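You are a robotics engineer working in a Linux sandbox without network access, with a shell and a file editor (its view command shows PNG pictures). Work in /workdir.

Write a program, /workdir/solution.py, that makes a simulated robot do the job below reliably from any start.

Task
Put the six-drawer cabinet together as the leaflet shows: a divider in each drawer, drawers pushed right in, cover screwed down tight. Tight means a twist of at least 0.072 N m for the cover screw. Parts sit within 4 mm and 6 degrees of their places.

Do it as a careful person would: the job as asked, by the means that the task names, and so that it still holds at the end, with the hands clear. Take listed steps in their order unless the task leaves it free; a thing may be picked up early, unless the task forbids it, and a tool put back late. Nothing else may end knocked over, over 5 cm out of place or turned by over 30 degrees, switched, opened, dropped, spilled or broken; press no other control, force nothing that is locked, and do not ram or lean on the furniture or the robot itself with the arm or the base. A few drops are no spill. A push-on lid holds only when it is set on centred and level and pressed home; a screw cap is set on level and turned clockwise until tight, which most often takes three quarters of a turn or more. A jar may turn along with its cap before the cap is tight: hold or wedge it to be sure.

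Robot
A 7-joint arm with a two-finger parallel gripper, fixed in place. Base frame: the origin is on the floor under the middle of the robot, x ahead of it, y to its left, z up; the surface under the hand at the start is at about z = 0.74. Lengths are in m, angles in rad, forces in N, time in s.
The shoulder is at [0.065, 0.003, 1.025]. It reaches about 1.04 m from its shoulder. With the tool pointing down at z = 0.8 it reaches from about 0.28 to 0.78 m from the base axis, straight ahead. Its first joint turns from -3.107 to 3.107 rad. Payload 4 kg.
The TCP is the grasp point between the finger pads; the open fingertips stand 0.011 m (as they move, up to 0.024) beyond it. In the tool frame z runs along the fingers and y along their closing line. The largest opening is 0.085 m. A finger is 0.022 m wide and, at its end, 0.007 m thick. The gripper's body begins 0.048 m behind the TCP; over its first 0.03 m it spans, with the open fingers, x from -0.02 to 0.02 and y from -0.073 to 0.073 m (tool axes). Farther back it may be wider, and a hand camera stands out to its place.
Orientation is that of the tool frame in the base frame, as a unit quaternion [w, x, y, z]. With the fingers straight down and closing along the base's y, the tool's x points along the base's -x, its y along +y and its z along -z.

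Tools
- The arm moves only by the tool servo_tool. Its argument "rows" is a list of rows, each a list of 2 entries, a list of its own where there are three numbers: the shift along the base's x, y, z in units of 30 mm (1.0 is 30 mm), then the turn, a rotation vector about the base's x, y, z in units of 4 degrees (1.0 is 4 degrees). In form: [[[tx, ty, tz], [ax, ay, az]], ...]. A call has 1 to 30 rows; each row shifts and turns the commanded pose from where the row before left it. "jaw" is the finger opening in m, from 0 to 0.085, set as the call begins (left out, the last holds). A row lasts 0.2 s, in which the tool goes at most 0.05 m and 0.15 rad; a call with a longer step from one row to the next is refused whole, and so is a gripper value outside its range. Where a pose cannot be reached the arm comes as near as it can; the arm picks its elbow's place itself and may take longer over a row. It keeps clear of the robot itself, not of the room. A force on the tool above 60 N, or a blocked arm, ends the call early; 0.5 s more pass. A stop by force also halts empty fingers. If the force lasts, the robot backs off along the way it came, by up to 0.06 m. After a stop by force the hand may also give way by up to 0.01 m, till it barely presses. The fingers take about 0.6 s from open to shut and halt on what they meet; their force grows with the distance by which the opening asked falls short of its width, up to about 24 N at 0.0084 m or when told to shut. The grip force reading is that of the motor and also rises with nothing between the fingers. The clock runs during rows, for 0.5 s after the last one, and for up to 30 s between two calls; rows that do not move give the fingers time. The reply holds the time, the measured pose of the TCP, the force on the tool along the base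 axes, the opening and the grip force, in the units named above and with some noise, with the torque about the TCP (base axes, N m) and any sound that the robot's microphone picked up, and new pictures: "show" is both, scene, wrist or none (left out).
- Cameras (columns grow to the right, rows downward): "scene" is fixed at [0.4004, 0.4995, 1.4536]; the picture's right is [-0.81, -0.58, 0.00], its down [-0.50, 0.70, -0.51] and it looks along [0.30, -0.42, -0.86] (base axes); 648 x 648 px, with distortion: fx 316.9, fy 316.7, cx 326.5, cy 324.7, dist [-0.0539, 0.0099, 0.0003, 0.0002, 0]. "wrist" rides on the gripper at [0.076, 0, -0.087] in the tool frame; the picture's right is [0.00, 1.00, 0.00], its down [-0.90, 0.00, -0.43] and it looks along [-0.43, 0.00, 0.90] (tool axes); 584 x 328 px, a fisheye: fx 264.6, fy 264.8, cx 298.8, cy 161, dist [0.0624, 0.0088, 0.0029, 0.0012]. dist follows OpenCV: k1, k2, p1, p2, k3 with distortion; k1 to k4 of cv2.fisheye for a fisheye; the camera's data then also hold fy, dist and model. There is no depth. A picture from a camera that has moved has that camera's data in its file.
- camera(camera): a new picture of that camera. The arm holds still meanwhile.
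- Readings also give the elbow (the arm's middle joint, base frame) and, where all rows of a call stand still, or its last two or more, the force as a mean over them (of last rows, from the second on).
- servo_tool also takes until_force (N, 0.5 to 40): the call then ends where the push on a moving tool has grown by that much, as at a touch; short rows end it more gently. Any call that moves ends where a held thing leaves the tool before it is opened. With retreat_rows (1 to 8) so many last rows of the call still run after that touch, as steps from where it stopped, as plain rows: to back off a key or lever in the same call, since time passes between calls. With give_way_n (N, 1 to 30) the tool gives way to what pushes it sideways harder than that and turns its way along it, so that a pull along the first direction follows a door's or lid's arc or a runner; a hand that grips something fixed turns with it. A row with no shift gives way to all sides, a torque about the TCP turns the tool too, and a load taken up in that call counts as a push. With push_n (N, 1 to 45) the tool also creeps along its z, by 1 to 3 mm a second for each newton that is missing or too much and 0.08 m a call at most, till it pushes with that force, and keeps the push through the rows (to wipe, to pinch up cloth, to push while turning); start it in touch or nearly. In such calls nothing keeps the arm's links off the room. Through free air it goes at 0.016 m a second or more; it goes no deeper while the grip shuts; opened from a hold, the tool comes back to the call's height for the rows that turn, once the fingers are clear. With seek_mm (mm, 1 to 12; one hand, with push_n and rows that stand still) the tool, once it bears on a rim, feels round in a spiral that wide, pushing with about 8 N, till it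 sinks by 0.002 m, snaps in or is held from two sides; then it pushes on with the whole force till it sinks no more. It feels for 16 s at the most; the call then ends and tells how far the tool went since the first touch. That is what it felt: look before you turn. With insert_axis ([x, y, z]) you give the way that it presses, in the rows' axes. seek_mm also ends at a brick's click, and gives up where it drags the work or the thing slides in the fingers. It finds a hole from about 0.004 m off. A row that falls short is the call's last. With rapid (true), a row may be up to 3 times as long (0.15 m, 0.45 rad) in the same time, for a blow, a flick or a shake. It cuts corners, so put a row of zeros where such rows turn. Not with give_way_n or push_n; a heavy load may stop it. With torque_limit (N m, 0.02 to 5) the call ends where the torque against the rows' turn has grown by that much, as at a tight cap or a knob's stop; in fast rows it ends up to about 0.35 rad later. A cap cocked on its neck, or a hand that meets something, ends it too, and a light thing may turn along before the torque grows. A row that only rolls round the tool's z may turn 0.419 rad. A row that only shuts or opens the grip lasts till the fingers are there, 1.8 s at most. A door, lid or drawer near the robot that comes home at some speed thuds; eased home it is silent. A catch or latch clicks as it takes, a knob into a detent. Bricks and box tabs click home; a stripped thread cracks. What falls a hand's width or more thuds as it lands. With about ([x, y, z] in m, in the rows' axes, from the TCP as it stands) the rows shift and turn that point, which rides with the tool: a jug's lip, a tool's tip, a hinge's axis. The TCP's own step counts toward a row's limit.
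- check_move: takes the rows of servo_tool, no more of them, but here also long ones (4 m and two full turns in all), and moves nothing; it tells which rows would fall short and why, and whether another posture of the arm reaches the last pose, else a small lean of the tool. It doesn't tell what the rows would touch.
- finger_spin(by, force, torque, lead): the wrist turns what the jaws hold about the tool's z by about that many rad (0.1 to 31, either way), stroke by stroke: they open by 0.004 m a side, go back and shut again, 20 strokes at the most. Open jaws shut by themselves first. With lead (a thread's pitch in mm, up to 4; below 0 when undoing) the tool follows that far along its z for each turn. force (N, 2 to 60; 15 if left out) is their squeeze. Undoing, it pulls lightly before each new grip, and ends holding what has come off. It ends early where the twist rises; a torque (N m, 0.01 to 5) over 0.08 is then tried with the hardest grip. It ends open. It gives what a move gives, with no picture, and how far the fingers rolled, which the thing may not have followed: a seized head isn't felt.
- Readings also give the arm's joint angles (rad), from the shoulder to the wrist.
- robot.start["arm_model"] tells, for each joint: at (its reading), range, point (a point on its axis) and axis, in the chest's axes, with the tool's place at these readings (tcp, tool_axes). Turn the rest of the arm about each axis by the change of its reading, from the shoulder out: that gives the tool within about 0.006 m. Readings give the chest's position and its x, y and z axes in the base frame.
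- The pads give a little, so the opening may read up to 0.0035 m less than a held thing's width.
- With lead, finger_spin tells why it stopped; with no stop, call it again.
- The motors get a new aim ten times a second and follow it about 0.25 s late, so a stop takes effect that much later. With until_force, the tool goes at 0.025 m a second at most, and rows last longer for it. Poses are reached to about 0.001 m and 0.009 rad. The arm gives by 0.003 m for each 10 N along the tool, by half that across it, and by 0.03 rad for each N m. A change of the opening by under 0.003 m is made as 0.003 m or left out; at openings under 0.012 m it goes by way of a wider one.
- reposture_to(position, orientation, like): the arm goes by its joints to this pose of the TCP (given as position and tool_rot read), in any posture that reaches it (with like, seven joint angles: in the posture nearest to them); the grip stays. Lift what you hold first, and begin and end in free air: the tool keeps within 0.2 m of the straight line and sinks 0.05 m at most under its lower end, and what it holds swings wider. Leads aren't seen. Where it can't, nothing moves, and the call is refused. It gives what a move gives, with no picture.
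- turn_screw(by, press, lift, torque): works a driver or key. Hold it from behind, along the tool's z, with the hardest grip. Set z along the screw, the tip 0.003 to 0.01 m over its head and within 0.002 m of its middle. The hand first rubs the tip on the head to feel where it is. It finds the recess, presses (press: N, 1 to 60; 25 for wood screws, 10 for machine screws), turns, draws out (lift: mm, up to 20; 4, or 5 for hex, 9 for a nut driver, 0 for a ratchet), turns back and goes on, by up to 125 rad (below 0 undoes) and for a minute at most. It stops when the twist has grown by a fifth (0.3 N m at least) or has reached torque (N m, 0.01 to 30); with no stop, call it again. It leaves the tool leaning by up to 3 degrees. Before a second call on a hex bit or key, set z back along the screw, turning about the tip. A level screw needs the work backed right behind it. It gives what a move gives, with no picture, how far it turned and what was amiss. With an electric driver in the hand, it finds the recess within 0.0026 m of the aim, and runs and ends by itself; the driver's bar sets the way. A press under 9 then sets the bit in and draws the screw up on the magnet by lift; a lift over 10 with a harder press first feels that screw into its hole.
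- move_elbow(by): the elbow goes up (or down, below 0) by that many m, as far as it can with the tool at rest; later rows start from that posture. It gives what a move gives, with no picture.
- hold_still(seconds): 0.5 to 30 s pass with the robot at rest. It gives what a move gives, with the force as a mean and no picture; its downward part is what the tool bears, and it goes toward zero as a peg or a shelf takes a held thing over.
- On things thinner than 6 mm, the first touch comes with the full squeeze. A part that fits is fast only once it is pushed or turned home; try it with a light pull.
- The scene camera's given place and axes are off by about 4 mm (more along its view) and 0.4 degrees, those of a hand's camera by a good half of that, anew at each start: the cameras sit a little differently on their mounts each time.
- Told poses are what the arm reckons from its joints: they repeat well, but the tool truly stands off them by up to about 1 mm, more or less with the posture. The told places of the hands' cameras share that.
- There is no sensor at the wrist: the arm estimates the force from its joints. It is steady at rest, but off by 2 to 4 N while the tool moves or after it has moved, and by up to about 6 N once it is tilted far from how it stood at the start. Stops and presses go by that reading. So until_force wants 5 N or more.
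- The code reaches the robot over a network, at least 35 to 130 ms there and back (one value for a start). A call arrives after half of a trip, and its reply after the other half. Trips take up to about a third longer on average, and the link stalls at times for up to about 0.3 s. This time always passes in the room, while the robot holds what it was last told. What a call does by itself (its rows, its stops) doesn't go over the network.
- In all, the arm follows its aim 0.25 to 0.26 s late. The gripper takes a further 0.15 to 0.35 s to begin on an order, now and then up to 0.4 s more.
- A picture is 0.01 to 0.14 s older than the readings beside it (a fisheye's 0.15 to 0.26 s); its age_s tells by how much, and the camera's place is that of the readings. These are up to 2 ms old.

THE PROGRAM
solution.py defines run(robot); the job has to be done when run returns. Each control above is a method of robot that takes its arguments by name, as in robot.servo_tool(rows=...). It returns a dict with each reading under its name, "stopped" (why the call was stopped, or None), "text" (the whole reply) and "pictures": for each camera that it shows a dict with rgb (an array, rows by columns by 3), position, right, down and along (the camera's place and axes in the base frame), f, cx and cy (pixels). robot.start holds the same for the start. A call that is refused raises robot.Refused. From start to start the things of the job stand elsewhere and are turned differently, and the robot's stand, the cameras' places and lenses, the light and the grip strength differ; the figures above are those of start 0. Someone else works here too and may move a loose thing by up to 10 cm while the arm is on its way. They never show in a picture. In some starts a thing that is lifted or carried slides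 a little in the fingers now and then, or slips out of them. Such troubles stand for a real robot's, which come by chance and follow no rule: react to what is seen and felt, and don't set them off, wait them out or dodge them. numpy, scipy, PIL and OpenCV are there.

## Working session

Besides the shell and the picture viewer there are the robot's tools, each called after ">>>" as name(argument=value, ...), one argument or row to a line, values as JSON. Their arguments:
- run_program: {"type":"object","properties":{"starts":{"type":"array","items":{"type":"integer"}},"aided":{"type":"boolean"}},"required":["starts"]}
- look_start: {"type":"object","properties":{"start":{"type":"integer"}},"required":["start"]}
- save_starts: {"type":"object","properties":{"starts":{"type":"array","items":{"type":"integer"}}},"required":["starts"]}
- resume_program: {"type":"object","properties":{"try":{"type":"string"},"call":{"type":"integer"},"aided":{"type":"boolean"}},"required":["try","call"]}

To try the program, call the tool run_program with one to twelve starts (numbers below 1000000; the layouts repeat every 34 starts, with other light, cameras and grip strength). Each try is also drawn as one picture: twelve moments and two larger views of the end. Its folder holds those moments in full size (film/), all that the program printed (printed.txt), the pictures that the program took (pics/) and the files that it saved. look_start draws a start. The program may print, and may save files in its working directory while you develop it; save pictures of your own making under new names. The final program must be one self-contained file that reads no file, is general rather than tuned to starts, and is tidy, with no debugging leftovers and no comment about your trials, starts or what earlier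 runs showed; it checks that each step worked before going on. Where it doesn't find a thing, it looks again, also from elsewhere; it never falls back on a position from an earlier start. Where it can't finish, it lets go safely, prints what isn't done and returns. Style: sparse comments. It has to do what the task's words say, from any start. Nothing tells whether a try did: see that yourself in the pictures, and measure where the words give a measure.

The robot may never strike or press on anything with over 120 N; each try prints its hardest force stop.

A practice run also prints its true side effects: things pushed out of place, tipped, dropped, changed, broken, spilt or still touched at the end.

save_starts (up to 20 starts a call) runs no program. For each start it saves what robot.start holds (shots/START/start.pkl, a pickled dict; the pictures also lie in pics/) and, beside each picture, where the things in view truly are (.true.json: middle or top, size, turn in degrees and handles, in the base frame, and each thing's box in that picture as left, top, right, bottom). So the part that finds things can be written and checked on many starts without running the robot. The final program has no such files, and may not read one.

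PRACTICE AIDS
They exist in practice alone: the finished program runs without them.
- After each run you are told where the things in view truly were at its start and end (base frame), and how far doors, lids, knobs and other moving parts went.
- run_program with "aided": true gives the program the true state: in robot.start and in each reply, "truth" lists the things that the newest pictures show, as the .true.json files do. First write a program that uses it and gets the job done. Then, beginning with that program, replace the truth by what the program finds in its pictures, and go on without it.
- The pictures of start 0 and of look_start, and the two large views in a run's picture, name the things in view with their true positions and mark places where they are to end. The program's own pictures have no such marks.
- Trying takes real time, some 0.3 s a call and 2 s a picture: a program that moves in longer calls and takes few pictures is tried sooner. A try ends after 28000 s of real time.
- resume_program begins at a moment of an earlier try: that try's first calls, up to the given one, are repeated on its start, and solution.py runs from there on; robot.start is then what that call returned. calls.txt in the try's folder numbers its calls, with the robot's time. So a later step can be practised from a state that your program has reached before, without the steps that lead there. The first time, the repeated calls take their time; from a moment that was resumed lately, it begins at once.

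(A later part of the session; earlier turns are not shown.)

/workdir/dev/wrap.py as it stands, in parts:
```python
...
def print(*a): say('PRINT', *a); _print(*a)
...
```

>>> run_program(
  starts=[52,53,56,57,58,59,60,61,62,63,64,66],
)

```text
start 52: the program ran to its end; ended at 1808 s after 534 calls; force stops 0; side effects: none; picture: runs/053_start52/film.png
truly, at the start (base frame, m): cabinet frame middle [0.552, -0.068, 0.786], turned 150.0 degrees; cabinet back panel middle [0.597, -0.335, 0.78], turned -90.0 degrees; cabinet shelf middle [0.705, -0.292, 0.758], turned -106.0 degrees; blue plastic drawer middle [0.481, 0.17, 0.756], turned -93.0 degrees; white divider middle [0.48, 0.078, 0.758], turned -90.0 degrees; blue plastic drawer middle [0.49, 0.372, 0.756], turned -70.0 degrees; white divider middle [0.514, 0.078, 0.758], turned -90.0 degrees; blue plastic drawer middle [0.665, 0.238, 0.756], turned -86.0 degrees; white divider middle [0.548, 0.078, 0.758], turned -90.0 degrees; yellow plastic drawer middle [0.478, 0.247, 0.756], turned -88.0 degrees; white divider middle [0.582, 0.078, 0.758], turned -90.0 degrees; yellow plastic drawer middle [0.672, 0.161, 0.756], turned -89.0 degrees; white divider middle [0.616, 0.078, 0.758], turned -90.0 degrees; yellow plastic drawer middle [0.642, 0.337, 0.756], turned -67.0 degrees; white divider middle [0.65, 0.078, 0.758], turned -90.0 degrees; cabinet cover middle [0.485, -0.321, 0.762], turned -99.0 degrees
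truly, at the end (base frame, m): cabinet frame middle [0.552, -0.068, 0.786], turned 150.0 degrees; cabinet back panel middle [0.526, -0.114, 0.791], turned -30.0 degrees; yellow plastic drawer middle [0.605, -0.091, 0.81], turned 150.0 degrees; yellow plastic drawer middle [0.556, -0.063, 0.81], turned 150.0 degrees; yellow plastic drawer middle [0.506, -0.034, 0.81], turned 150.0 degrees; cabinet cover middle [0.552, -0.068, 0.848], turned -30.0 degrees; cover screw middle [0.633, -0.115, 0.827], turned -109.0 degrees; slotted divider block middle [0.584, 0.078, 0.747], turned -90.0 degrees
The cabinet is assembled.

start 53: the program ran to its end; ended at 2390 s after 694 calls; force stops 0; side effects: none; picture: runs/053_start53/film.png
truly, at the start (base frame, m): cabinet frame middle [0.573, 0.078, 0.786], turned 175.0 degrees; cabinet back panel middle [0.587, -0.168, 0.78], turned -92.0 degrees; cabinet shelf middle [0.711, -0.118, 0.758], turned -71.0 degrees; blue plastic drawer middle [0.472, 0.298, 0.756], turned -91.0 degrees; white divider middle [0.438, 0.199, 0.758], turned -85.0 degrees; blue plastic drawer middle [0.546, 0.522, 0.756], turned 123.0 degrees; white divider middle [0.472, 0.202, 0.758], turned -85.0 degrees; blue plastic drawer middle [0.751, 0.409, 0.756], turned -97.0 degrees; white divider middle [0.506, 0.206, 0.758], turned -85.0 degrees; yellow plastic drawer middle [0.515, 0.396, 0.756], turned -109.0 degrees; white divider middle [0.54, 0.209, 0.758], turned -85.0 degrees; yellow plastic drawer middle [0.705, 0.33, 0.756], turned -89.0 degrees; white divider middle [0.574, 0.212, 0.758], turned -85.0 degrees; yellow plastic drawer middle [0.711, 0.53, 0.756], turned 16.0 degrees; white divider middle [0.608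, 0.215, 0.758], turned -85.0 degrees; cabinet cover middle [0.472, -0.208, 0.762], turned -90.0 degrees
truly, at the end (base frame, m): cabinet frame middle [0.572, 0.077, 0.786], turned 176.0 degrees; cabinet shelf middle [0.573, 0.08, 0.808], turned -5.0 degrees; blue plastic drawer middle [0.63, 0.08, 0.772], turned 176.0 degrees; blue plastic drawer middle [0.573, 0.084, 0.772], turned 176.0 degrees; blue plastic drawer middle [0.516, 0.089, 0.772], turned 175.0 degrees; yellow plastic drawer middle [0.63, 0.08, 0.81], turned 175.0 degrees; yellow plastic drawer middle [0.574, 0.084, 0.81], turned 175.0 degrees; yellow plastic drawer middle [0.517, 0.089, 0.81], turned 175.0 degrees; cabinet cover middle [0.572, 0.078, 0.848], turned -4.0 degrees; cover screw middle [0.666, 0.07, 0.827], turned 41.0 degrees; slotted panel block middle [0.588, -0.168, 0.75], turned -92.0 degrees; slotted divider block middle [0.543, 0.209, 0.747], turned -85.0 degrees
The cabinet is assembled.

start 56: the program ran to its end; ended at 2061 s after 616 calls; force stops 0; side effects: none; picture: runs/053_start56/film.png
truly, at the start (base frame, m): cabinet frame middle [0.74, -0.074, 0.786], turned 8.0 degrees; cabinet back panel middle [0.591, -0.315, 0.78], turned -107.0 degrees; cabinet shelf middle [0.803, -0.271, 0.758], turned -109.0 degrees; blue plastic drawer middle [0.562, 0.22, 0.756], turned -86.0 degrees; white divider middle [0.536, 0.105, 0.758], turned -80.0 degrees; blue plastic drawer middle [0.552, 0.408, 0.756], turned -123.0 degrees; white divider middle [0.57, 0.111, 0.758], turned -80.0 degrees; blue plastic drawer middle [0.689, 0.297, 0.756], turned -96.0 degrees; white divider middle [0.603, 0.117, 0.758], turned -80.0 degrees; yellow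 plastic drawer middle [0.558, 0.301, 0.756], turned -90.0 degrees; white divider middle [0.637, 0.123, 0.758], turned -80.0 degrees; yellow plastic drawer middle [0.718, 0.218, 0.756], turned -90.0 degrees; white divider middle [0.67, 0.129, 0.758], turned -80.0 degrees; yellow plastic drawer middle [0.691, 0.445, 0.756], turned -13.0 degrees; white divider middle [0.704, 0.135, 0.758], turned -80.0 degrees; cabinet cover middle [0.545, -0.078, 0.762], turned 89.0 degrees
truly, at the end (base frame, m): cabinet frame middle [0.689, -0.038, 0.786], turned 83.0 degrees; cabinet back panel middle [0.637, -0.032, 0.791], turned 83.0 degrees; cabinet cover middle [0.689, -0.038, 0.848], turned -97.0 degrees; cover screw middle [0.678, -0.132, 0.827], turned 141.0 degrees; cover screw middle [0.7, 0.055, 0.827], turned -137.0 degrees; slotted divider block middle [0.64, 0.124, 0.747], turned -80.0 degrees
The cabinet is assembled.

start 57: the program ran to its end; ended at 1786 s after 548 calls; force stops 0; side effects: none; picture: runs/053_start57/film.png
truly, at the start (base frame, m): cabinet frame middle [0.442, -0.024, 0.786], turned 90.0 degrees; cabinet back panel middle [0.527, -0.256, 0.78], turned -94.0 degrees; cabinet shelf middle [0.634, -0.231, 0.758], turned 79.0 degrees; blue plastic drawer middle [0.421, 0.251, 0.756], turned -102.0 degrees; white divider middle [0.336, 0.141, 0.758], turned -88.0 degrees; blue plastic drawer middle [0.404, 0.44, 0.756], turned -113.0 degrees; white divider middle [0.37, 0.142, 0.758], turned -88.0 degrees; blue plastic drawer middle [0.603, 0.353, 0.756], turned -78.0 degrees; white divider middle [0.404, 0.143, 0.758], turned -88.0 degrees; yellow plastic drawer middle [0.417, 0.34, 0.756], turned -85.0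 degrees; white divider middle [0.438, 0.144, 0.758], turned -88.0 degrees; yellow plastic drawer middle [0.58, 0.247, 0.756], turned -114.0 degrees; white divider middle [0.472, 0.145, 0.758], turned -88.0 degrees; yellow plastic drawer middle [0.594, 0.469, 0.756], turned -93.0 degrees; white divider middle [0.506, 0.146, 0.758], turned -88.0 degrees; cabinet cover middle [0.373, -0.251, 0.762], turned 74.0 degrees
truly, at the end (base frame, m): cabinet frame middle [0.442, -0.024, 0.786], turned 90.0 degrees; cabinet back panel middle [0.39, -0.024, 0.791], turned -90.0 degrees; cabinet shelf middle [0.445, -0.024, 0.808], turned 90.0 degrees; blue plastic drawer middle [0.449, 0.033, 0.772], turned 90.0 degrees; blue plastic drawer middle [0.449, -0.024, 0.772], turned 90.0 degrees; blue plastic drawer middle [0.449, -0.081, 0.772], turned 90.0 degrees; yellow plastic drawer middle [0.449, -0.08, 0.81], turned 90.0 degrees; yellow plastic drawer middle [0.449, -0.023, 0.81], turned 90.0 degrees; yellow plastic drawer middle [0.449, 0.034, 0.81], turned 90.0 degrees; cabinet cover middle [0.442, -0.024, 0.848], turned 90.0 degrees; slotted divider block middle [0.441, 0.144, 0.747], turned -88.0 degrees; leaflet middle [0.833, 0.091, 0.873], turned -85.0 degrees; slotted panel block middle [0.529, -0.256, 0.75], turned -94.0 degrees
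The cabinet is assembled.

start 58: the program ran to its end; ended at 2108 s after 614 calls; force stops 1, the hardest at 60 N; side effects: none; picture: runs/053_start58/film.png
truly, at the start (base frame, m): cabinet frame middle [0.465, 0.111, 0.786], turned 9.0 degrees; cabinet back panel middle [0.549, -0.166, 0.78], turned -116.0 degrees; cabinet shelf middle [0.704, -0.12, 0.758], turned 85.0 degrees; blue plastic drawer middle [0.407, 0.347, 0.756], turned -87.0 degrees; white divider middle [0.353, 0.238, 0.758], turned -82.0 degrees; blue plastic drawer middle [0.402, 0.588, 0.756], turned 106.0 degrees; white divider middle [0.387, 0.242, 0.758], turned -82.0 degrees; blue plastic drawer middle [0.645, 0.441, 0.756], turned -84.0 degrees; white divider middle [0.421, 0.247, 0.758], turned -82.0 degrees; yellow plastic drawer middle [0.421, 0.453, 0.756], turned -122.0 degrees; white divider middle [0.454, 0.251, 0.758], turned -82.0 degrees; yellow plastic drawer middle [0.561, 0.351, 0.756], turned -98.0 degrees; white divider middle [0.488, 0.256, 0.758], turned -82.0 degrees; yellow plastic drawer middle [0.651, 0.561, 0.756], turned -166.0 degrees; white divider middle [0.522, 0.26, 0.758], turned -82.0 degrees; cabinet cover middle [0.383, -0.133, 0.762], turned -92.0 degrees
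truly, at the end (base frame, m): cabinet frame middle [0.465, 0.111, 0.786], turned 10.0 degrees; cabinet back panel middle [0.456, 0.162, 0.791], turned -170.0 degrees; cabinet shelf middle [0.466, 0.109, 0.808], turned -170.0 degrees; blue plastic drawer middle [0.411, 0.095, 0.772], turned 10.0 degrees; blue plastic drawer middle [0.523, 0.114, 0.772], turned 10.0 degrees; blue plastic drawer middle [0.467, 0.104, 0.772], turned 10.0 degrees; yellow plastic drawer middle [0.466, 0.104, 0.81], turned 10.0 degrees; yellow plastic drawer middle [0.411, 0.095, 0.81], turned 10.0 degrees; yellow plastic drawer middle [0.523, 0.114, 0.81], turned 10.0 degrees; cabinet cover middle [0.465, 0.111, 0.848], turned 10.0 degrees; slotted panel block middle [0.549, -0.166, 0.75], turned -116.0 degrees; slotted divider block middle [0.457, 0.252, 0.747], turned -82.0 degrees
The cabinet is assembled.

start 59: the program ran to its end; ended at 1875 s after 576 calls; force stops 0; side effects: none; picture: runs/053_start59/film.png
truly, at the start (base frame, m): cabinet frame middle [0.487, 0.081, 0.786], turned -162.0 degrees; cabinet back panel middle [0.547, -0.179, 0.78], turned -89.0 degrees; cabinet shelf middle [0.643, -0.199, 0.758], turned -90.0 degrees; blue plastic drawer middle [0.466, 0.319, 0.756], turned -86.0 degrees; white divider middle [0.394, 0.238, 0.758], turned -89.0 degrees; blue plastic drawer middle [0.482, 0.524, 0.756], turned -88.0 degrees; white divider middle [0.428, 0.239, 0.758], turned -89.0 degrees; blue plastic drawer middle [0.661, 0.407, 0.756], turned -105.0 degrees; white divider middle [0.462, 0.24, 0.758], turned -89.0 degrees; yellow plastic drawer middle [0.468, 0.417, 0.756], turned -78.0 degrees; white divider middle [0.496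, 0.24, 0.758], turned -89.0 degrees; yellow plastic drawer middle [0.623, 0.325, 0.756], turned -90.0 degrees; white divider middle [0.53, 0.241, 0.758], turned -89.0 degrees; yellow plastic drawer middle [0.646, 0.513, 0.756], turned 93.0 degrees; white divider middle [0.564, 0.242, 0.758], turned -89.0 degrees; cabinet cover middle [0.428, -0.191, 0.762], turned -98.0 degrees
truly, at the end (base frame, m): cabinet frame middle [0.487, 0.081, 0.786], turned -162.0 degrees; cabinet back panel middle [0.503, 0.031, 0.791], turned 18.0 degrees; cabinet shelf middle [0.486, 0.082, 0.808], turned -162.0 degrees; blue plastic drawer middle [0.485, 0.087, 0.772], turned -162.0 degrees; blue plastic drawer middle [0.539, 0.105, 0.772], turned -162.0 degrees; blue plastic drawer middle [0.431, 0.07, 0.772], turned -162.0 degrees; yellow plastic drawer middle [0.539, 0.105, 0.81], turned -162.0 degrees; yellow plastic drawer middle [0.485, 0.087, 0.81], turned -162.0 degrees; yellow plastic drawer middle [0.431, 0.069, 0.81], turned -162.0 degrees; cabinet cover middle [0.487, 0.081, 0.848], turned 18.0 degrees; cover screw middle [0.576, 0.11, 0.827], turned 22.0 degrees; cover screw middle [0.397, 0.051, 0.827], turned -11.0 degrees; slotted panel block middle [0.548, -0.179, 0.75], turned -89.0 degrees; slotted divider block middle [0.499, 0.24, 0.747], turned -89.0 degrees; leaflet middle [0.876, 0.064, 0.873], turned -83.0 degrees
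The cabinet is assembled.

start 60: the program ran to its end; ended at 1681 s after 531 calls; force stops 0; side effects: none; picture: runs/053_start60/film.png
truly, at the start (base frame, m): cabinet frame middle [0.529, 0.065, 0.786], turned 87.0 degrees; cabinet back panel middle [0.496, -0.214, 0.78], turned -91.0 degrees; cabinet shelf middle [0.613, -0.207, 0.758], turned -105.0 degrees; blue plastic drawer middle [0.421, 0.321, 0.756], turned -94.0 degrees; white divider middle [0.368, 0.224, 0.758], turned -86.0 degrees; blue plastic drawer middle [0.416, 0.568, 0.756], turned 10.0 degrees; white divider middle [0.402, 0.226, 0.758], turned -86.0 degrees; blue plastic drawer middle [0.589, 0.391, 0.756], turned -90.0 degrees; yellow plastic drawer middle [0.394, 0.43, 0.756], turned -94.0 degrees; white divider middle [0.47, 0.231, 0.758], turned -86.0 degrees; yellow plastic drawer middle [0.568, 0.318, 0.756], turned -90.0 degrees; white divider middle [0.504, 0.233, 0.758], turned -86.0 degrees; yellow plastic drawer middle [0.544, 0.505, 0.756], turned -73.0 degrees; white divider middle [0.538, 0.236, 0.758], turned -86.0 degrees; cabinet cover middle [0.381, -0.164, 0.762], turned -82.0 degrees; slotted divider block middle [0.474, 0.231, 0.747], turned -86.0 degrees
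truly, at the end (base frame, m): cabinet frame middle [0.529, 0.065, 0.786], turned 87.0 degrees; cabinet back panel middle [0.477, 0.068, 0.791], turned 87.0 degrees; cabinet cover middle [0.529, 0.066, 0.848], turned 87.0 degrees; cover screw middle [0.533, 0.159, 0.827], turned -134.0 degrees; leaflet middle [0.807, -0.035, 0.873], turned -92.0 degrees; slotted panel block middle [0.497, -0.214, 0.75], turned -92.0 degrees; slotted divider block middle [0.473, 0.231, 0.747], turned -86.0 degrees
The cabinet is assembled.

start 61: the program ran to its end; ended at 1765 s after 537 calls; force stops 0; side effects: none; picture: runs/053_start61/film.png
truly, at the start (base frame, m): cabinet frame middle [0.506, 0.016, 0.786], turned 30.0 degrees; cabinet back panel middle [0.479, -0.243, 0.78], turned -91.0 degrees; cabinet shelf middle [0.616, -0.262, 0.758], turned -100.0 degrees; blue plastic drawer middle [0.42, 0.281, 0.756], turned -91.0 degrees; white divider middle [0.387, 0.191, 0.758], turned -96.0 degrees; blue plastic drawer middle [0.455, 0.473, 0.756], turned 123.0 degrees; white divider middle [0.421, 0.188, 0.758], turned -96.0 degrees; blue plastic drawer middle [0.588, 0.343, 0.756], turned 93.0 degrees; white divider middle [0.455, 0.185, 0.758], turned -96.0 degrees; yellow plastic drawer middle [0.369, 0.368, 0.756], turned -80.0 degrees; white divider middle [0.488, 0.181, 0.758], turned -96.0 degrees; yellow plastic drawer middle [0.58, 0.268, 0.756], turned -89.0 degrees; white divider middle [0.522, 0.178, 0.758], turned -96.0 degrees; yellow plastic drawer middle [0.602, 0.498, 0.756], turned 138.0 degrees; white divider middle [0.556, 0.175, 0.758], turned -96.0 degrees; cabinet cover middle [0.375, -0.227, 0.762], turned -86.0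 degrees
truly, at the end (base frame, m): cabinet frame middle [0.506, 0.015, 0.786], turned 30.0 degrees; cabinet back panel middle [0.48, 0.06, 0.791], turned 30.0 degrees; yellow plastic drawer middle [0.509, 0.009, 0.81], turned 31.0 degrees; yellow plastic drawer middle [0.461, -0.02, 0.81], turned 30.0 degrees; yellow plastic drawer middle [0.558, 0.038, 0.81], turned 30.0 degrees; cabinet cover middle [0.506, 0.015, 0.848], turned 30.0 degrees; cover screw middle [0.587, 0.062, 0.827], turned -110.0 degrees; slotted divider block middle [0.492, 0.181, 0.747], turned -96.0 degrees; slotted panel block middle [0.48, -0.243, 0.75], turned -91.0 degrees; leaflet middle [0.857, -0.091, 0.873], turned -90.0 degrees
The cabinet is assembled.

start 62: the program ran to its end; ended at 1822 s after 536 calls; force stops 0; side effects: none; picture: runs/053_start62/film.png
truly, at the start (base frame, m): cabinet frame middle [0.515, 0.093, 0.786], turned -1.0 degrees; cabinet back panel middle [0.514, -0.115, 0.78], turned -96.0 degrees; cabinet shelf middle [0.636, -0.119, 0.758], turned 106.0 degrees; blue plastic drawer middle [0.427, 0.311, 0.756], turned -78.0 degrees; white divider middle [0.345, 0.212, 0.758], turned -90.0 degrees; blue plastic drawer middle [0.477, 0.536, 0.756], turned 143.0 degrees; white divider middle [0.379, 0.212, 0.758], turned -90.0 degrees; blue plastic drawer middle [0.581, 0.414, 0.756], turned -89.0 degrees; white divider middle [0.413, 0.212, 0.758], turned -90.0 degrees; yellow plastic drawer middle [0.406, 0.406, 0.756], turned -81.0 degrees; white divider middle [0.447, 0.212, 0.758], turned -90.0 degrees; yellow plastic drawer middle [0.662, 0.269, 0.756], turned -85.0 degrees; white divider middle [0.481, 0.212, 0.758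], turned -90.0 degrees; yellow plastic drawer middle [0.669, 0.531, 0.756], turned -155.0 degrees; white divider middle [0.515, 0.212, 0.758], turned -90.0 degrees; cabinet cover middle [0.38, -0.129, 0.762], turned 93.0 degrees
truly, at the end (base frame, m): cabinet frame middle [0.516, 0.094, 0.786], turned -1.0 degrees; cabinet shelf middle [0.516, 0.091, 0.808], turned 179.0 degrees; blue plastic drawer middle [0.459, 0.088, 0.772], turned -1.0 degrees; blue plastic drawer middle [0.573, 0.086, 0.772], turned -1.0 degrees; blue plastic drawer middle [0.516, 0.087, 0.772], turned -1.0 degrees; yellow plastic drawer middle [0.516, 0.087, 0.81], turned -1.0 degrees; yellow plastic drawer middle [0.46, 0.088, 0.81], turned -1.0 degrees; yellow plastic drawer middle [0.573, 0.086, 0.81], turned -1.0 degrees; cabinet cover middle [0.515, 0.094, 0.848], turned 179.0 degrees; cover screw middle [0.61, 0.092, 0.827], turned -172.0 degrees; slotted panel block middle [0.514, -0.115, 0.75], turned -96.0 degrees; slotted divider block middle [0.451, 0.212, 0.747], turned -90.0 degrees; green screwdriver middle [0.48, -0.315, 0.755], turned -14.0 degrees
The cabinet is assembled.

start 63: the program ran to its end; ended at 2104 s after 642 calls; force stops 0; side effects: none; picture: runs/053_start63/film.png
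truly, at the start (base frame, m): cabinet frame middle [0.58, 0.003, 0.786], turned -63.0 degrees; cabinet back panel middle [0.547, -0.27, 0.78], turned -82.0 degrees; cabinet shelf middle [0.665, -0.235, 0.758], turned -99.0 degrees; blue plastic drawer middle [0.464, 0.27, 0.756], turned -87.0 degrees; white divider middle [0.416, 0.189, 0.758], turned -93.0 degrees; blue plastic drawer middle [0.561, 0.536, 0.756], turned 88.0 degrees; white divider middle [0.45, 0.187, 0.758], turned -93.0 degrees; blue plastic drawer middle [0.612, 0.358, 0.756], turned -93.0 degrees; white divider middle [0.484, 0.185, 0.758], turned -93.0 degrees; yellow plastic drawer middle [0.473, 0.411, 0.756], turned -63.0 degrees; white divider middle [0.518, 0.183, 0.758], turned -93.0 degrees; yellow plastic drawer middle [0.622, 0.279, 0.756], turned -83.0 degrees; white divider middle [0.552, 0.182, 0.758], turned -93.0 degrees; yellow plastic drawer middle [0.666, 0.46, 0.756], turned 94.0 degrees; white divider middle [0.585, 0.18, 0.758], turned -93.0 degrees; cabinet cover middle [0.441, -0.241, 0.762], turned -92.0 degrees
truly, at the end (base frame, m): cabinet frame middle [0.579, 0.003, 0.786], turned -62.0 degrees; cabinet cover middle [0.578, 0.003, 0.848], turned -62.0 degrees; cover screw middle [0.623, -0.08, 0.827], turned -128.0 degrees; slotted divider block middle [0.516, 0.184, 0.747], turned -93.0 degrees; slotted panel block middle [0.548, -0.27, 0.75], turned -82.0 degrees; leaflet middle [0.881, 0.09, 0.873], turned -97.0 degrees
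The cabinet is assembled.

start 64: the program ran to its end; ended at 6342 s after 1849 calls; force stops 1, the hardest at 60 N; side effects: none; picture: runs/053_start64/film.png
truly, at the start (base frame, m): cabinet frame middle [0.459, 0.104, 0.786], turned 165.0 degrees; cabinet back panel middle [0.555, -0.083, 0.78], turned -97.0 degrees; cabinet shelf middle [0.69, 0.074, 0.758], turned 171.0 degrees; blue plastic drawer middle [0.455, 0.344, 0.756], turned -89.0 degrees; white divider middle [0.398, 0.232, 0.758], turned -86.0 degrees; blue plastic drawer middle [0.479, 0.604, 0.756], turned -116.0 degrees; white divider middle [0.432, 0.235, 0.758], turned -86.0 degrees; blue plastic drawer middle [0.643, 0.45, 0.756], turned -94.0 degrees; white divider middle [0.466, 0.237, 0.758], turned -86.0 degrees; yellow plastic drawer middle [0.43, 0.424, 0.756], turned -95.0 degrees; white divider middle [0.5, 0.24, 0.758], turned -86.0 degrees; yellow plastic drawer middle [0.682, 0.366, 0.756], turned -82.0 degrees; white divider middle [0.534, 0.242, 0.758], turned -86.0 degrees; yellow plastic drawer middle [0.707, 0.552, 0.756], turned -128.0 degrees; white divider middle [0.568, 0.245, 0.758], turned -86.0 degrees; cabinet cover middle [0.432, -0.149, 0.762], turned -86.0 degrees
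truly, at the end (base frame, m): cabinet frame middle [0.563, 0.092, 0.786], turned 165.0 degrees; cabinet back panel middle [0.55, 0.042, 0.791], turned -15.0 degrees; cabinet shelf middle [0.564, 0.094, 0.808], turned 165.0 degrees; blue plastic drawer middle [0.619, 0.084, 0.772], turned 165.0 degrees; blue plastic drawer middle [0.564, 0.099, 0.772], turned 165.0 degrees; blue plastic drawer middle [0.51, 0.113, 0.772], turned 165.0 degrees; yellow plastic drawer middle [0.566, 0.099, 0.81], turned 165.0 degrees; yellow plastic drawer middle [0.62, 0.084, 0.81], turned 165.0 degrees; yellow plastic drawer middle [0.511, 0.113, 0.81], turned 165.0 degrees; cabinet cover middle [0.564, 0.091, 0.848], turned -15.0 degrees; cover screw middle [0.654, 0.068, 0.827], turned -119.0 degrees; slotted panel block middle [0.554, -0.083, 0.75], turned -97.0 degrees; green screwdriver middle [0.632, -0.213, 0.755], turned -4.0 degrees; slotted divider block middle [0.503, 0.24, 0.747], turned -86.0 degrees
Not done: screwing the cover down and the steps after it; no screw is to be seen.

start 66: the program ran to its end; ended at 1804 s after 558 calls; force stops 0; side effects: none; picture: runs/053_start66/film.png
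truly, at the start (base frame, m): cabinet frame middle [0.413, 0.055, 0.786], turned -173.0 degrees; cabinet back panel middle [0.508, -0.255, 0.78], turned -89.0 degrees; cabinet shelf middle [0.601, -0.189, 0.758], turned -89.0 degrees; blue plastic drawer middle [0.424, 0.278, 0.756], turned -85.0 degrees; white divider middle [0.359, 0.174, 0.758], turned -85.0 degrees; blue plastic drawer middle [0.412, 0.46, 0.756], turned -107.0 degrees; white divider middle [0.393, 0.177, 0.758], turned -85.0 degrees; blue plastic drawer middle [0.587, 0.348, 0.756], turned -88.0 degrees; white divider middle [0.427, 0.18, 0.758], turned -85.0 degrees; yellow plastic drawer middle [0.437, 0.359, 0.756], turned -93.0 degrees; white divider middle [0.461, 0.183, 0.758], turned -85.0 degrees; yellow plastic drawer middle [0.56, 0.267, 0.756], turned -91.0 degrees; white divider middle [0.495, 0.186, 0.758], turned -85.0 degrees; yellow plastic drawer middle [0.643, 0.509, 0.756], turned -61.0 degrees; white divider middle [0.529, 0.189, 0.758], turned -85.0 degrees; cabinet cover middle [0.384, -0.157, 0.762], turned -78.0 degrees
truly, at the end (base frame, m): cabinet frame middle [0.413, 0.056, 0.786], turned -173.0 degrees; cabinet shelf middle [0.413, 0.059, 0.808], turned 7.0 degrees; blue plastic drawer middle [0.356, 0.057, 0.772], turned -173.0 degrees; blue plastic drawer middle [0.413, 0.064, 0.772], turned -174.0 degrees; blue plastic drawer middle [0.469, 0.073, 0.772], turned -173.0 degrees; yellow plastic drawer middle [0.468, 0.075, 0.81], turned -173.0 degrees; yellow plastic drawer middle [0.412, 0.067, 0.81], turned -173.0 degrees; yellow plastic drawer middle [0.356, 0.058, 0.81], turned -173.0 degrees; cabinet cover middle [0.412, 0.056, 0.848], turned 6.0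 degrees; cover screw middle [0.506, 0.066, 0.827], turned -27.0 degrees; slotted divider block middle [0.463, 0.183, 0.747], turned -85.0 degrees; leaflet middle [0.828, 0.053, 0.873], turned -80.0 degrees; slotted panel block middle [0.508, -0.255, 0.75], turned -89.0 degrees
The cabinet is assembled.
```

```bash
cd /workdir; cmp solution.py v/final_053.py; cat > dev/rel.py <<'E'
# rel.py : paste 'truly, at the end' text on stdin -> places in the frame
import sys,re,numpy as np
for line in sys.stdin:
    T=[(n.strip(),np.array(eval(p)),float(a)) for n,p,a in re.findall(r'([a-z ]+) middle (\[.*?\]), turned (\S+)',line)]
    if not T: continue
    F=[t for t in T if 'frame' in t[0]][0]; a=np.radians(np.mean([F[2]+(t[2]-F[2]+90)%180-90 for t in T if 'drawer' in t[0] or 'cabinet' in t[0]])); R=np.array([[np.cos(a),np.sin(a)],[-np.sin(a),np.cos(a)]])
    print(line[:3],' '.join('%s(%.0f,%.1f)'%(n[0],*(R@(p-F[1])[:2]*1e3+[0,6.8])) for n,p,_ in T if 'drawer' in n))
E
python dev/rel.py <<'E'
66 cabinet frame middle [0.413, 0.056, 0.786], turned -173.0 degrees; cabinet shelf middle [0.413, 0.059, 0.808], turned 7.0 degrees; blue plastic drawer middle [0.356, 0.057, 0.772], turned -173.0 degrees; blue plastic drawer middle [0.413, 0.064, 0.772], turned -174.0 degrees; blue plastic drawer middle [0.469, 0.073, 0.772], turned -173.0 degrees; yellow plastic drawer middle [0.468, 0.075, 0.81], turned -173.0 degrees; yellow plastic drawer middle [0.412, 0.067, 0.81], turned -173.0 degrees; yellow plastic drawer middle [0.356, 0.058, 0.81], turned -173.0 degrees; cabinet cover middle [0.412, 0.056, 0.848], turned 6.0 degrees;
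53 cabinet frame middle [0.572, 0.077, 0.786], turned 176.0 degrees; cabinet shelf middle [0.573, 0.08, 0.808], turned -5.0 degrees; blue plastic drawer middle [0.63, 0.08, 0.772], turned 176.0 degrees; blue plastic drawer middle [0.573, 0.084, 0.772], turned 176.0 degrees; blue plastic drawer middle [0.516, 0.089, 0.772], turned 175.0 degrees; yellow plastic drawer middle [0.63, 0.08, 0.81], turned 175.0 degrees; yellow plastic drawer middle [0.574, 0.084, 0.81], turned 175.0 degrees; yellow plastic drawer middle [0.517, 0.089, 0.81], turned 175.0 degrees; cabinet cover middle [0.572, 0.078, 0.848], turned -4.0 degrees;
52 cabinet frame middle [0.552, -0.068, 0.786], turned 150.0 degrees; yellow plastic drawer middle [0.605, -0.091, 0.81], turned 150.0 degrees; yellow plastic drawer middle [0.556, -0.063, 0.81], turned 150.0 degrees; yellow plastic drawer middle [0.506, -0.034, 0.81], turned 150.0 degrees;
58 cabinet frame middle [0.465, 0.111, 0.786], turned 10.0 degrees; blue plastic drawer middle [0.411, 0.095, 0.772], turned 10.0 degrees; blue plastic drawer middle [0.523, 0.114, 0.772], turned 10.0 degrees; blue plastic drawer middle [0.467, 0.104, 0.772], turned 10.0 degrees; yellow plastic drawer middle [0.466, 0.104, 0.81], turned 10.0 degrees; yellow plastic drawer middle [0.411, 0.095, 0.81], turned 10.0 degrees; yellow plastic drawer middle [0.523, 0.114, 0.81], turned 10.0 degrees;
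59 cabinet frame middle [0.487, 0.081, 0.786], turned -162.0 degrees; blue plastic drawer middle [0.485, 0.087, 0.772], turned -162.0 degrees; blue plastic drawer middle [0.539, 0.105, 0.772], turned -162.0 degrees; blue plastic drawer middle [0.431, 0.07, 0.772], turned -162.0 degrees; yellow plastic drawer middle [0.539, 0.105, 0.81], turned -162.0 degrees; yellow plastic drawer middle [0.485, 0.087, 0.81], turned -162.0 degrees; yellow plastic drawer middle [0.431, 0.069, 0.81], turned -162.0 degrees;
61 cabinet frame middle [0.506, 0.015, 0.786], turned 30.0 degrees; yellow plastic drawer middle [0.509, 0.009, 0.81], turned 31.0 degrees; yellow plastic drawer middle [0.461, -0.02, 0.81], turned 30.0 degrees; yellow plastic drawer middle [0.558, 0.038, 0.81], turned 30.0 degrees;
62 cabinet frame middle [0.516, 0.094, 0.786], turned -1.0 degrees; blue plastic drawer middle [0.459, 0.088, 0.772], turned -1.0 degrees; blue plastic drawer middle [0.573, 0.086, 0.772], turned -1.0 degrees; blue plastic drawer middle [0.516, 0.087, 0.772], turned -1.0 degrees; yellow plastic drawer middle [0.516, 0.087, 0.81], turned -1.0 degrees; yellow plastic drawer middle [0.46, 0.088, 0.81], turned -1.0 degrees; yellow plastic drawer middle [0.573, 0.086, 0.81], turned -1.0 degrees;
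64 cabinet frame middle [0.563, 0.092, 0.786], turned 165.0 degrees; blue plastic drawer middle [0.619, 0.084, 0.772], turned 165.0 degrees; blue plastic drawer middle [0.564, 0.099, 0.772], turned 165.0 degrees; blue plastic drawer middle [0.51, 0.113, 0.772], turned 165.0 degrees; yellow plastic drawer middle [0.566, 0.099, 0.81], turned 165.0 degrees; yellow plastic drawer middle [0.62, 0.084, 0.81], turned 165.0 degrees; yellow plastic drawer middle [0.511, 0.113, 0.81], turned 165.0 degrees;
36 cabinet frame middle [0.598, 0.009, 0.786], turned -152.0 degrees; blue plastic drawer middle [0.646, 0.042, 0.772], turned -152.0 degrees; blue plastic drawer middle [0.545, -0.012, 0.772], turned -152.0 degrees; blue plastic drawer middle [0.596, 0.015, 0.772], turned -152.0 degrees; yellow plastic drawer middle [0.646, 0.042, 0.81], turned -152.0 degrees; yellow plastic drawer middle [0.595, 0.015, 0.81], turned -152.0 degrees; yellow plastic drawer middle [0.546, -0.012, 0.81], turned -152.0 degrees;
40 cabinet frame middle [0.632, 0.012, 0.786], turned -10.0 degrees; blue plastic drawer middle [0.575, 0.015, 0.772], turned -10.0 degrees; blue plastic drawer middle [0.687, -0.004, 0.772], turned -10.0 degrees; blue plastic drawer middle [0.632, 0.005, 0.772], turned -10.0 degrees; yellow plastic drawer middle [0.631, 0.005, 0.81], turned -10.0 degrees; yellow plastic drawer middle [0.574, 0.015, 0.81], turned -10.0 degrees; yellow plastic drawer middle [0.687, -0.004, 0.81], turned -10.0 degrees;
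35 cabinet frame middle [0.57, -0.049, 0.786], turned 88.0 degrees; blue plastic drawer middle [0.578, 0.007, 0.772], turned 89.0 degrees; blue plastic drawer middle [0.574, -0.105, 0.772], turned 88.0 degrees; blue plastic drawer middle [0.576, -0.049, 0.772], turned 88.0 degrees; yellow plastic drawer middle [0.582, -0.049, 0.81], turned 88.0 degrees; yellow plastic drawer middle [0.574, -0.105, 0.81], turned 89.0 degrees; yellow plastic drawer middle [0.578, 0.009, 0.81], turned 88.0 degrees;
E
```

```text
66  b(56,-0.9) b(-1,-1.1) b(-58,-3.5) y(-57,-5.6) y(-0,-4.2) y(56,-1.9)
53  b(-58,-0.8) b(-0,-0.3) b(57,-0.7) y(-58,-0.8) y(-1,-0.3) y(56,-0.8)
52  y(-57,0.2) y(-1,0.5) y(57,0.4)
58  b(-56,0.4) b(58,-0.3) b(1,-0.4) y(-0,-0.3) y(-56,0.4) y(58,-0.3)
59  b(0,0.5) b(-57,0.0) b(57,-0.0) y(-57,0.0) y(0,0.5) y(57,0.9)
61  y(-0,0.1) y(-57,-0.8) y(57,0.5)
62  b(-57,-0.2) b(57,-0.2) b(0,-0.2) y(0,-0.2) y(-56,-0.2) y(57,-0.2)
64  b(-56,0.0) b(1,-0.2) b(57,0.2) y(-1,-0.7) y(-57,-0.2) y(56,-0.0)
36  b(-58,0.2) b(57,0.5) b(-1,0.6) y(-58,0.2) y(-0,0.1) y(56,0.9)
40  b(-57,-0.1) b(57,0.6) b(1,-0.1) y(0,-0.3) y(-58,-0.3) y(57,0.6)
35  b(56,0.5) b(-56,1.1) b(0,0.8) y(0,-5.2) y(-56,1.1) y(58,0.5)
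```

View /workdir/runs/053_start64/film.png

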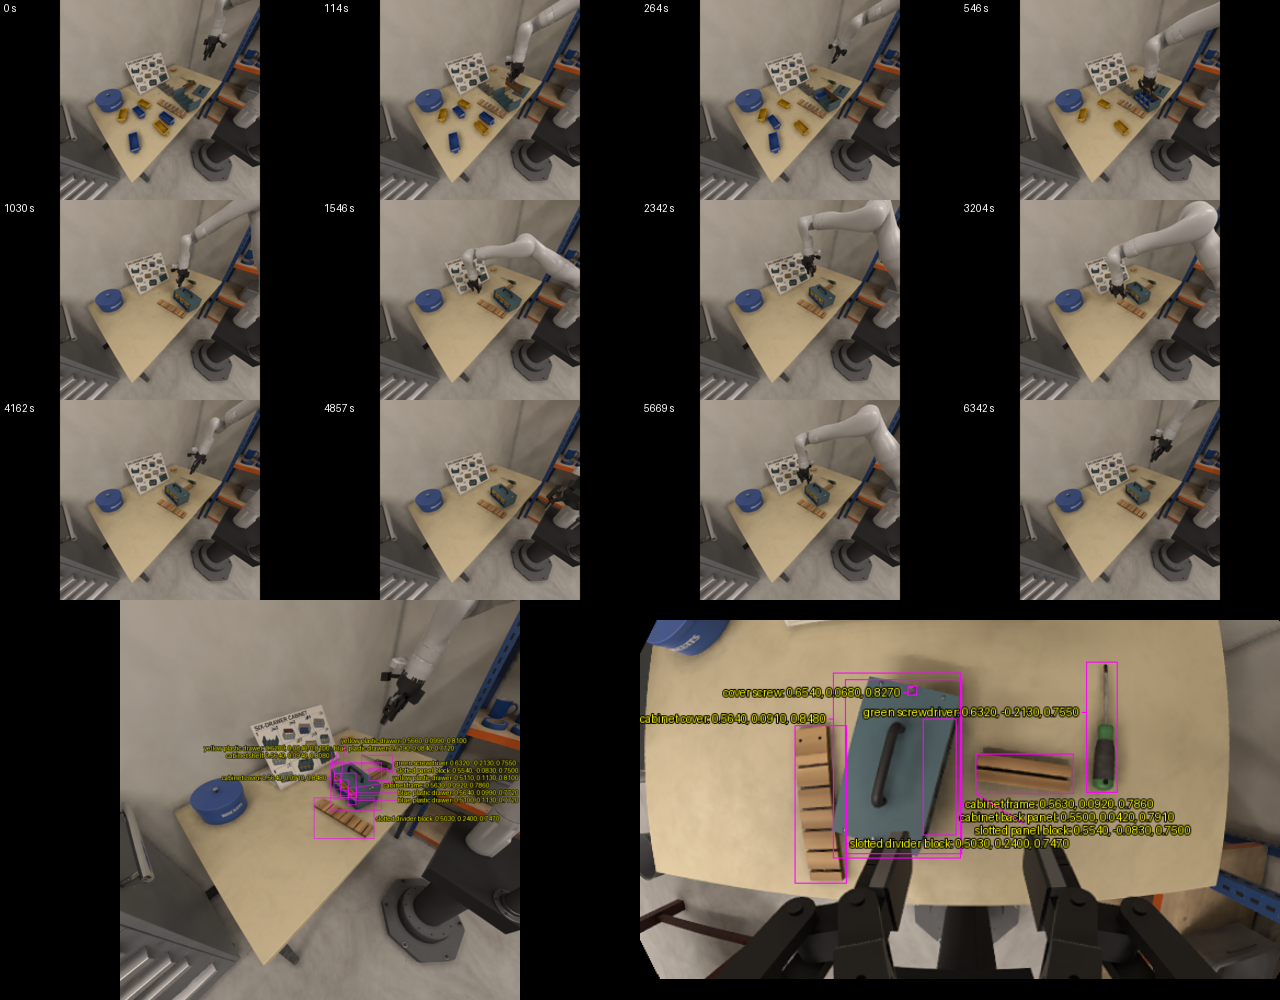

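```bash
cd /workdir && ls && wc -l src/*.py && ls tries 2>/dev/null | tail -15
```

```text
build.sh
dev
pics
runs
shots
solution.py
src
start0
v
   203 src/a_geom.py
   156 src/b_arm.py
   226 src/c_parts.py
   454 src/d_sight.py
   128 src/e_map.py
   699 src/f_cell.py
   315 src/g_job.py
  2181 total
```

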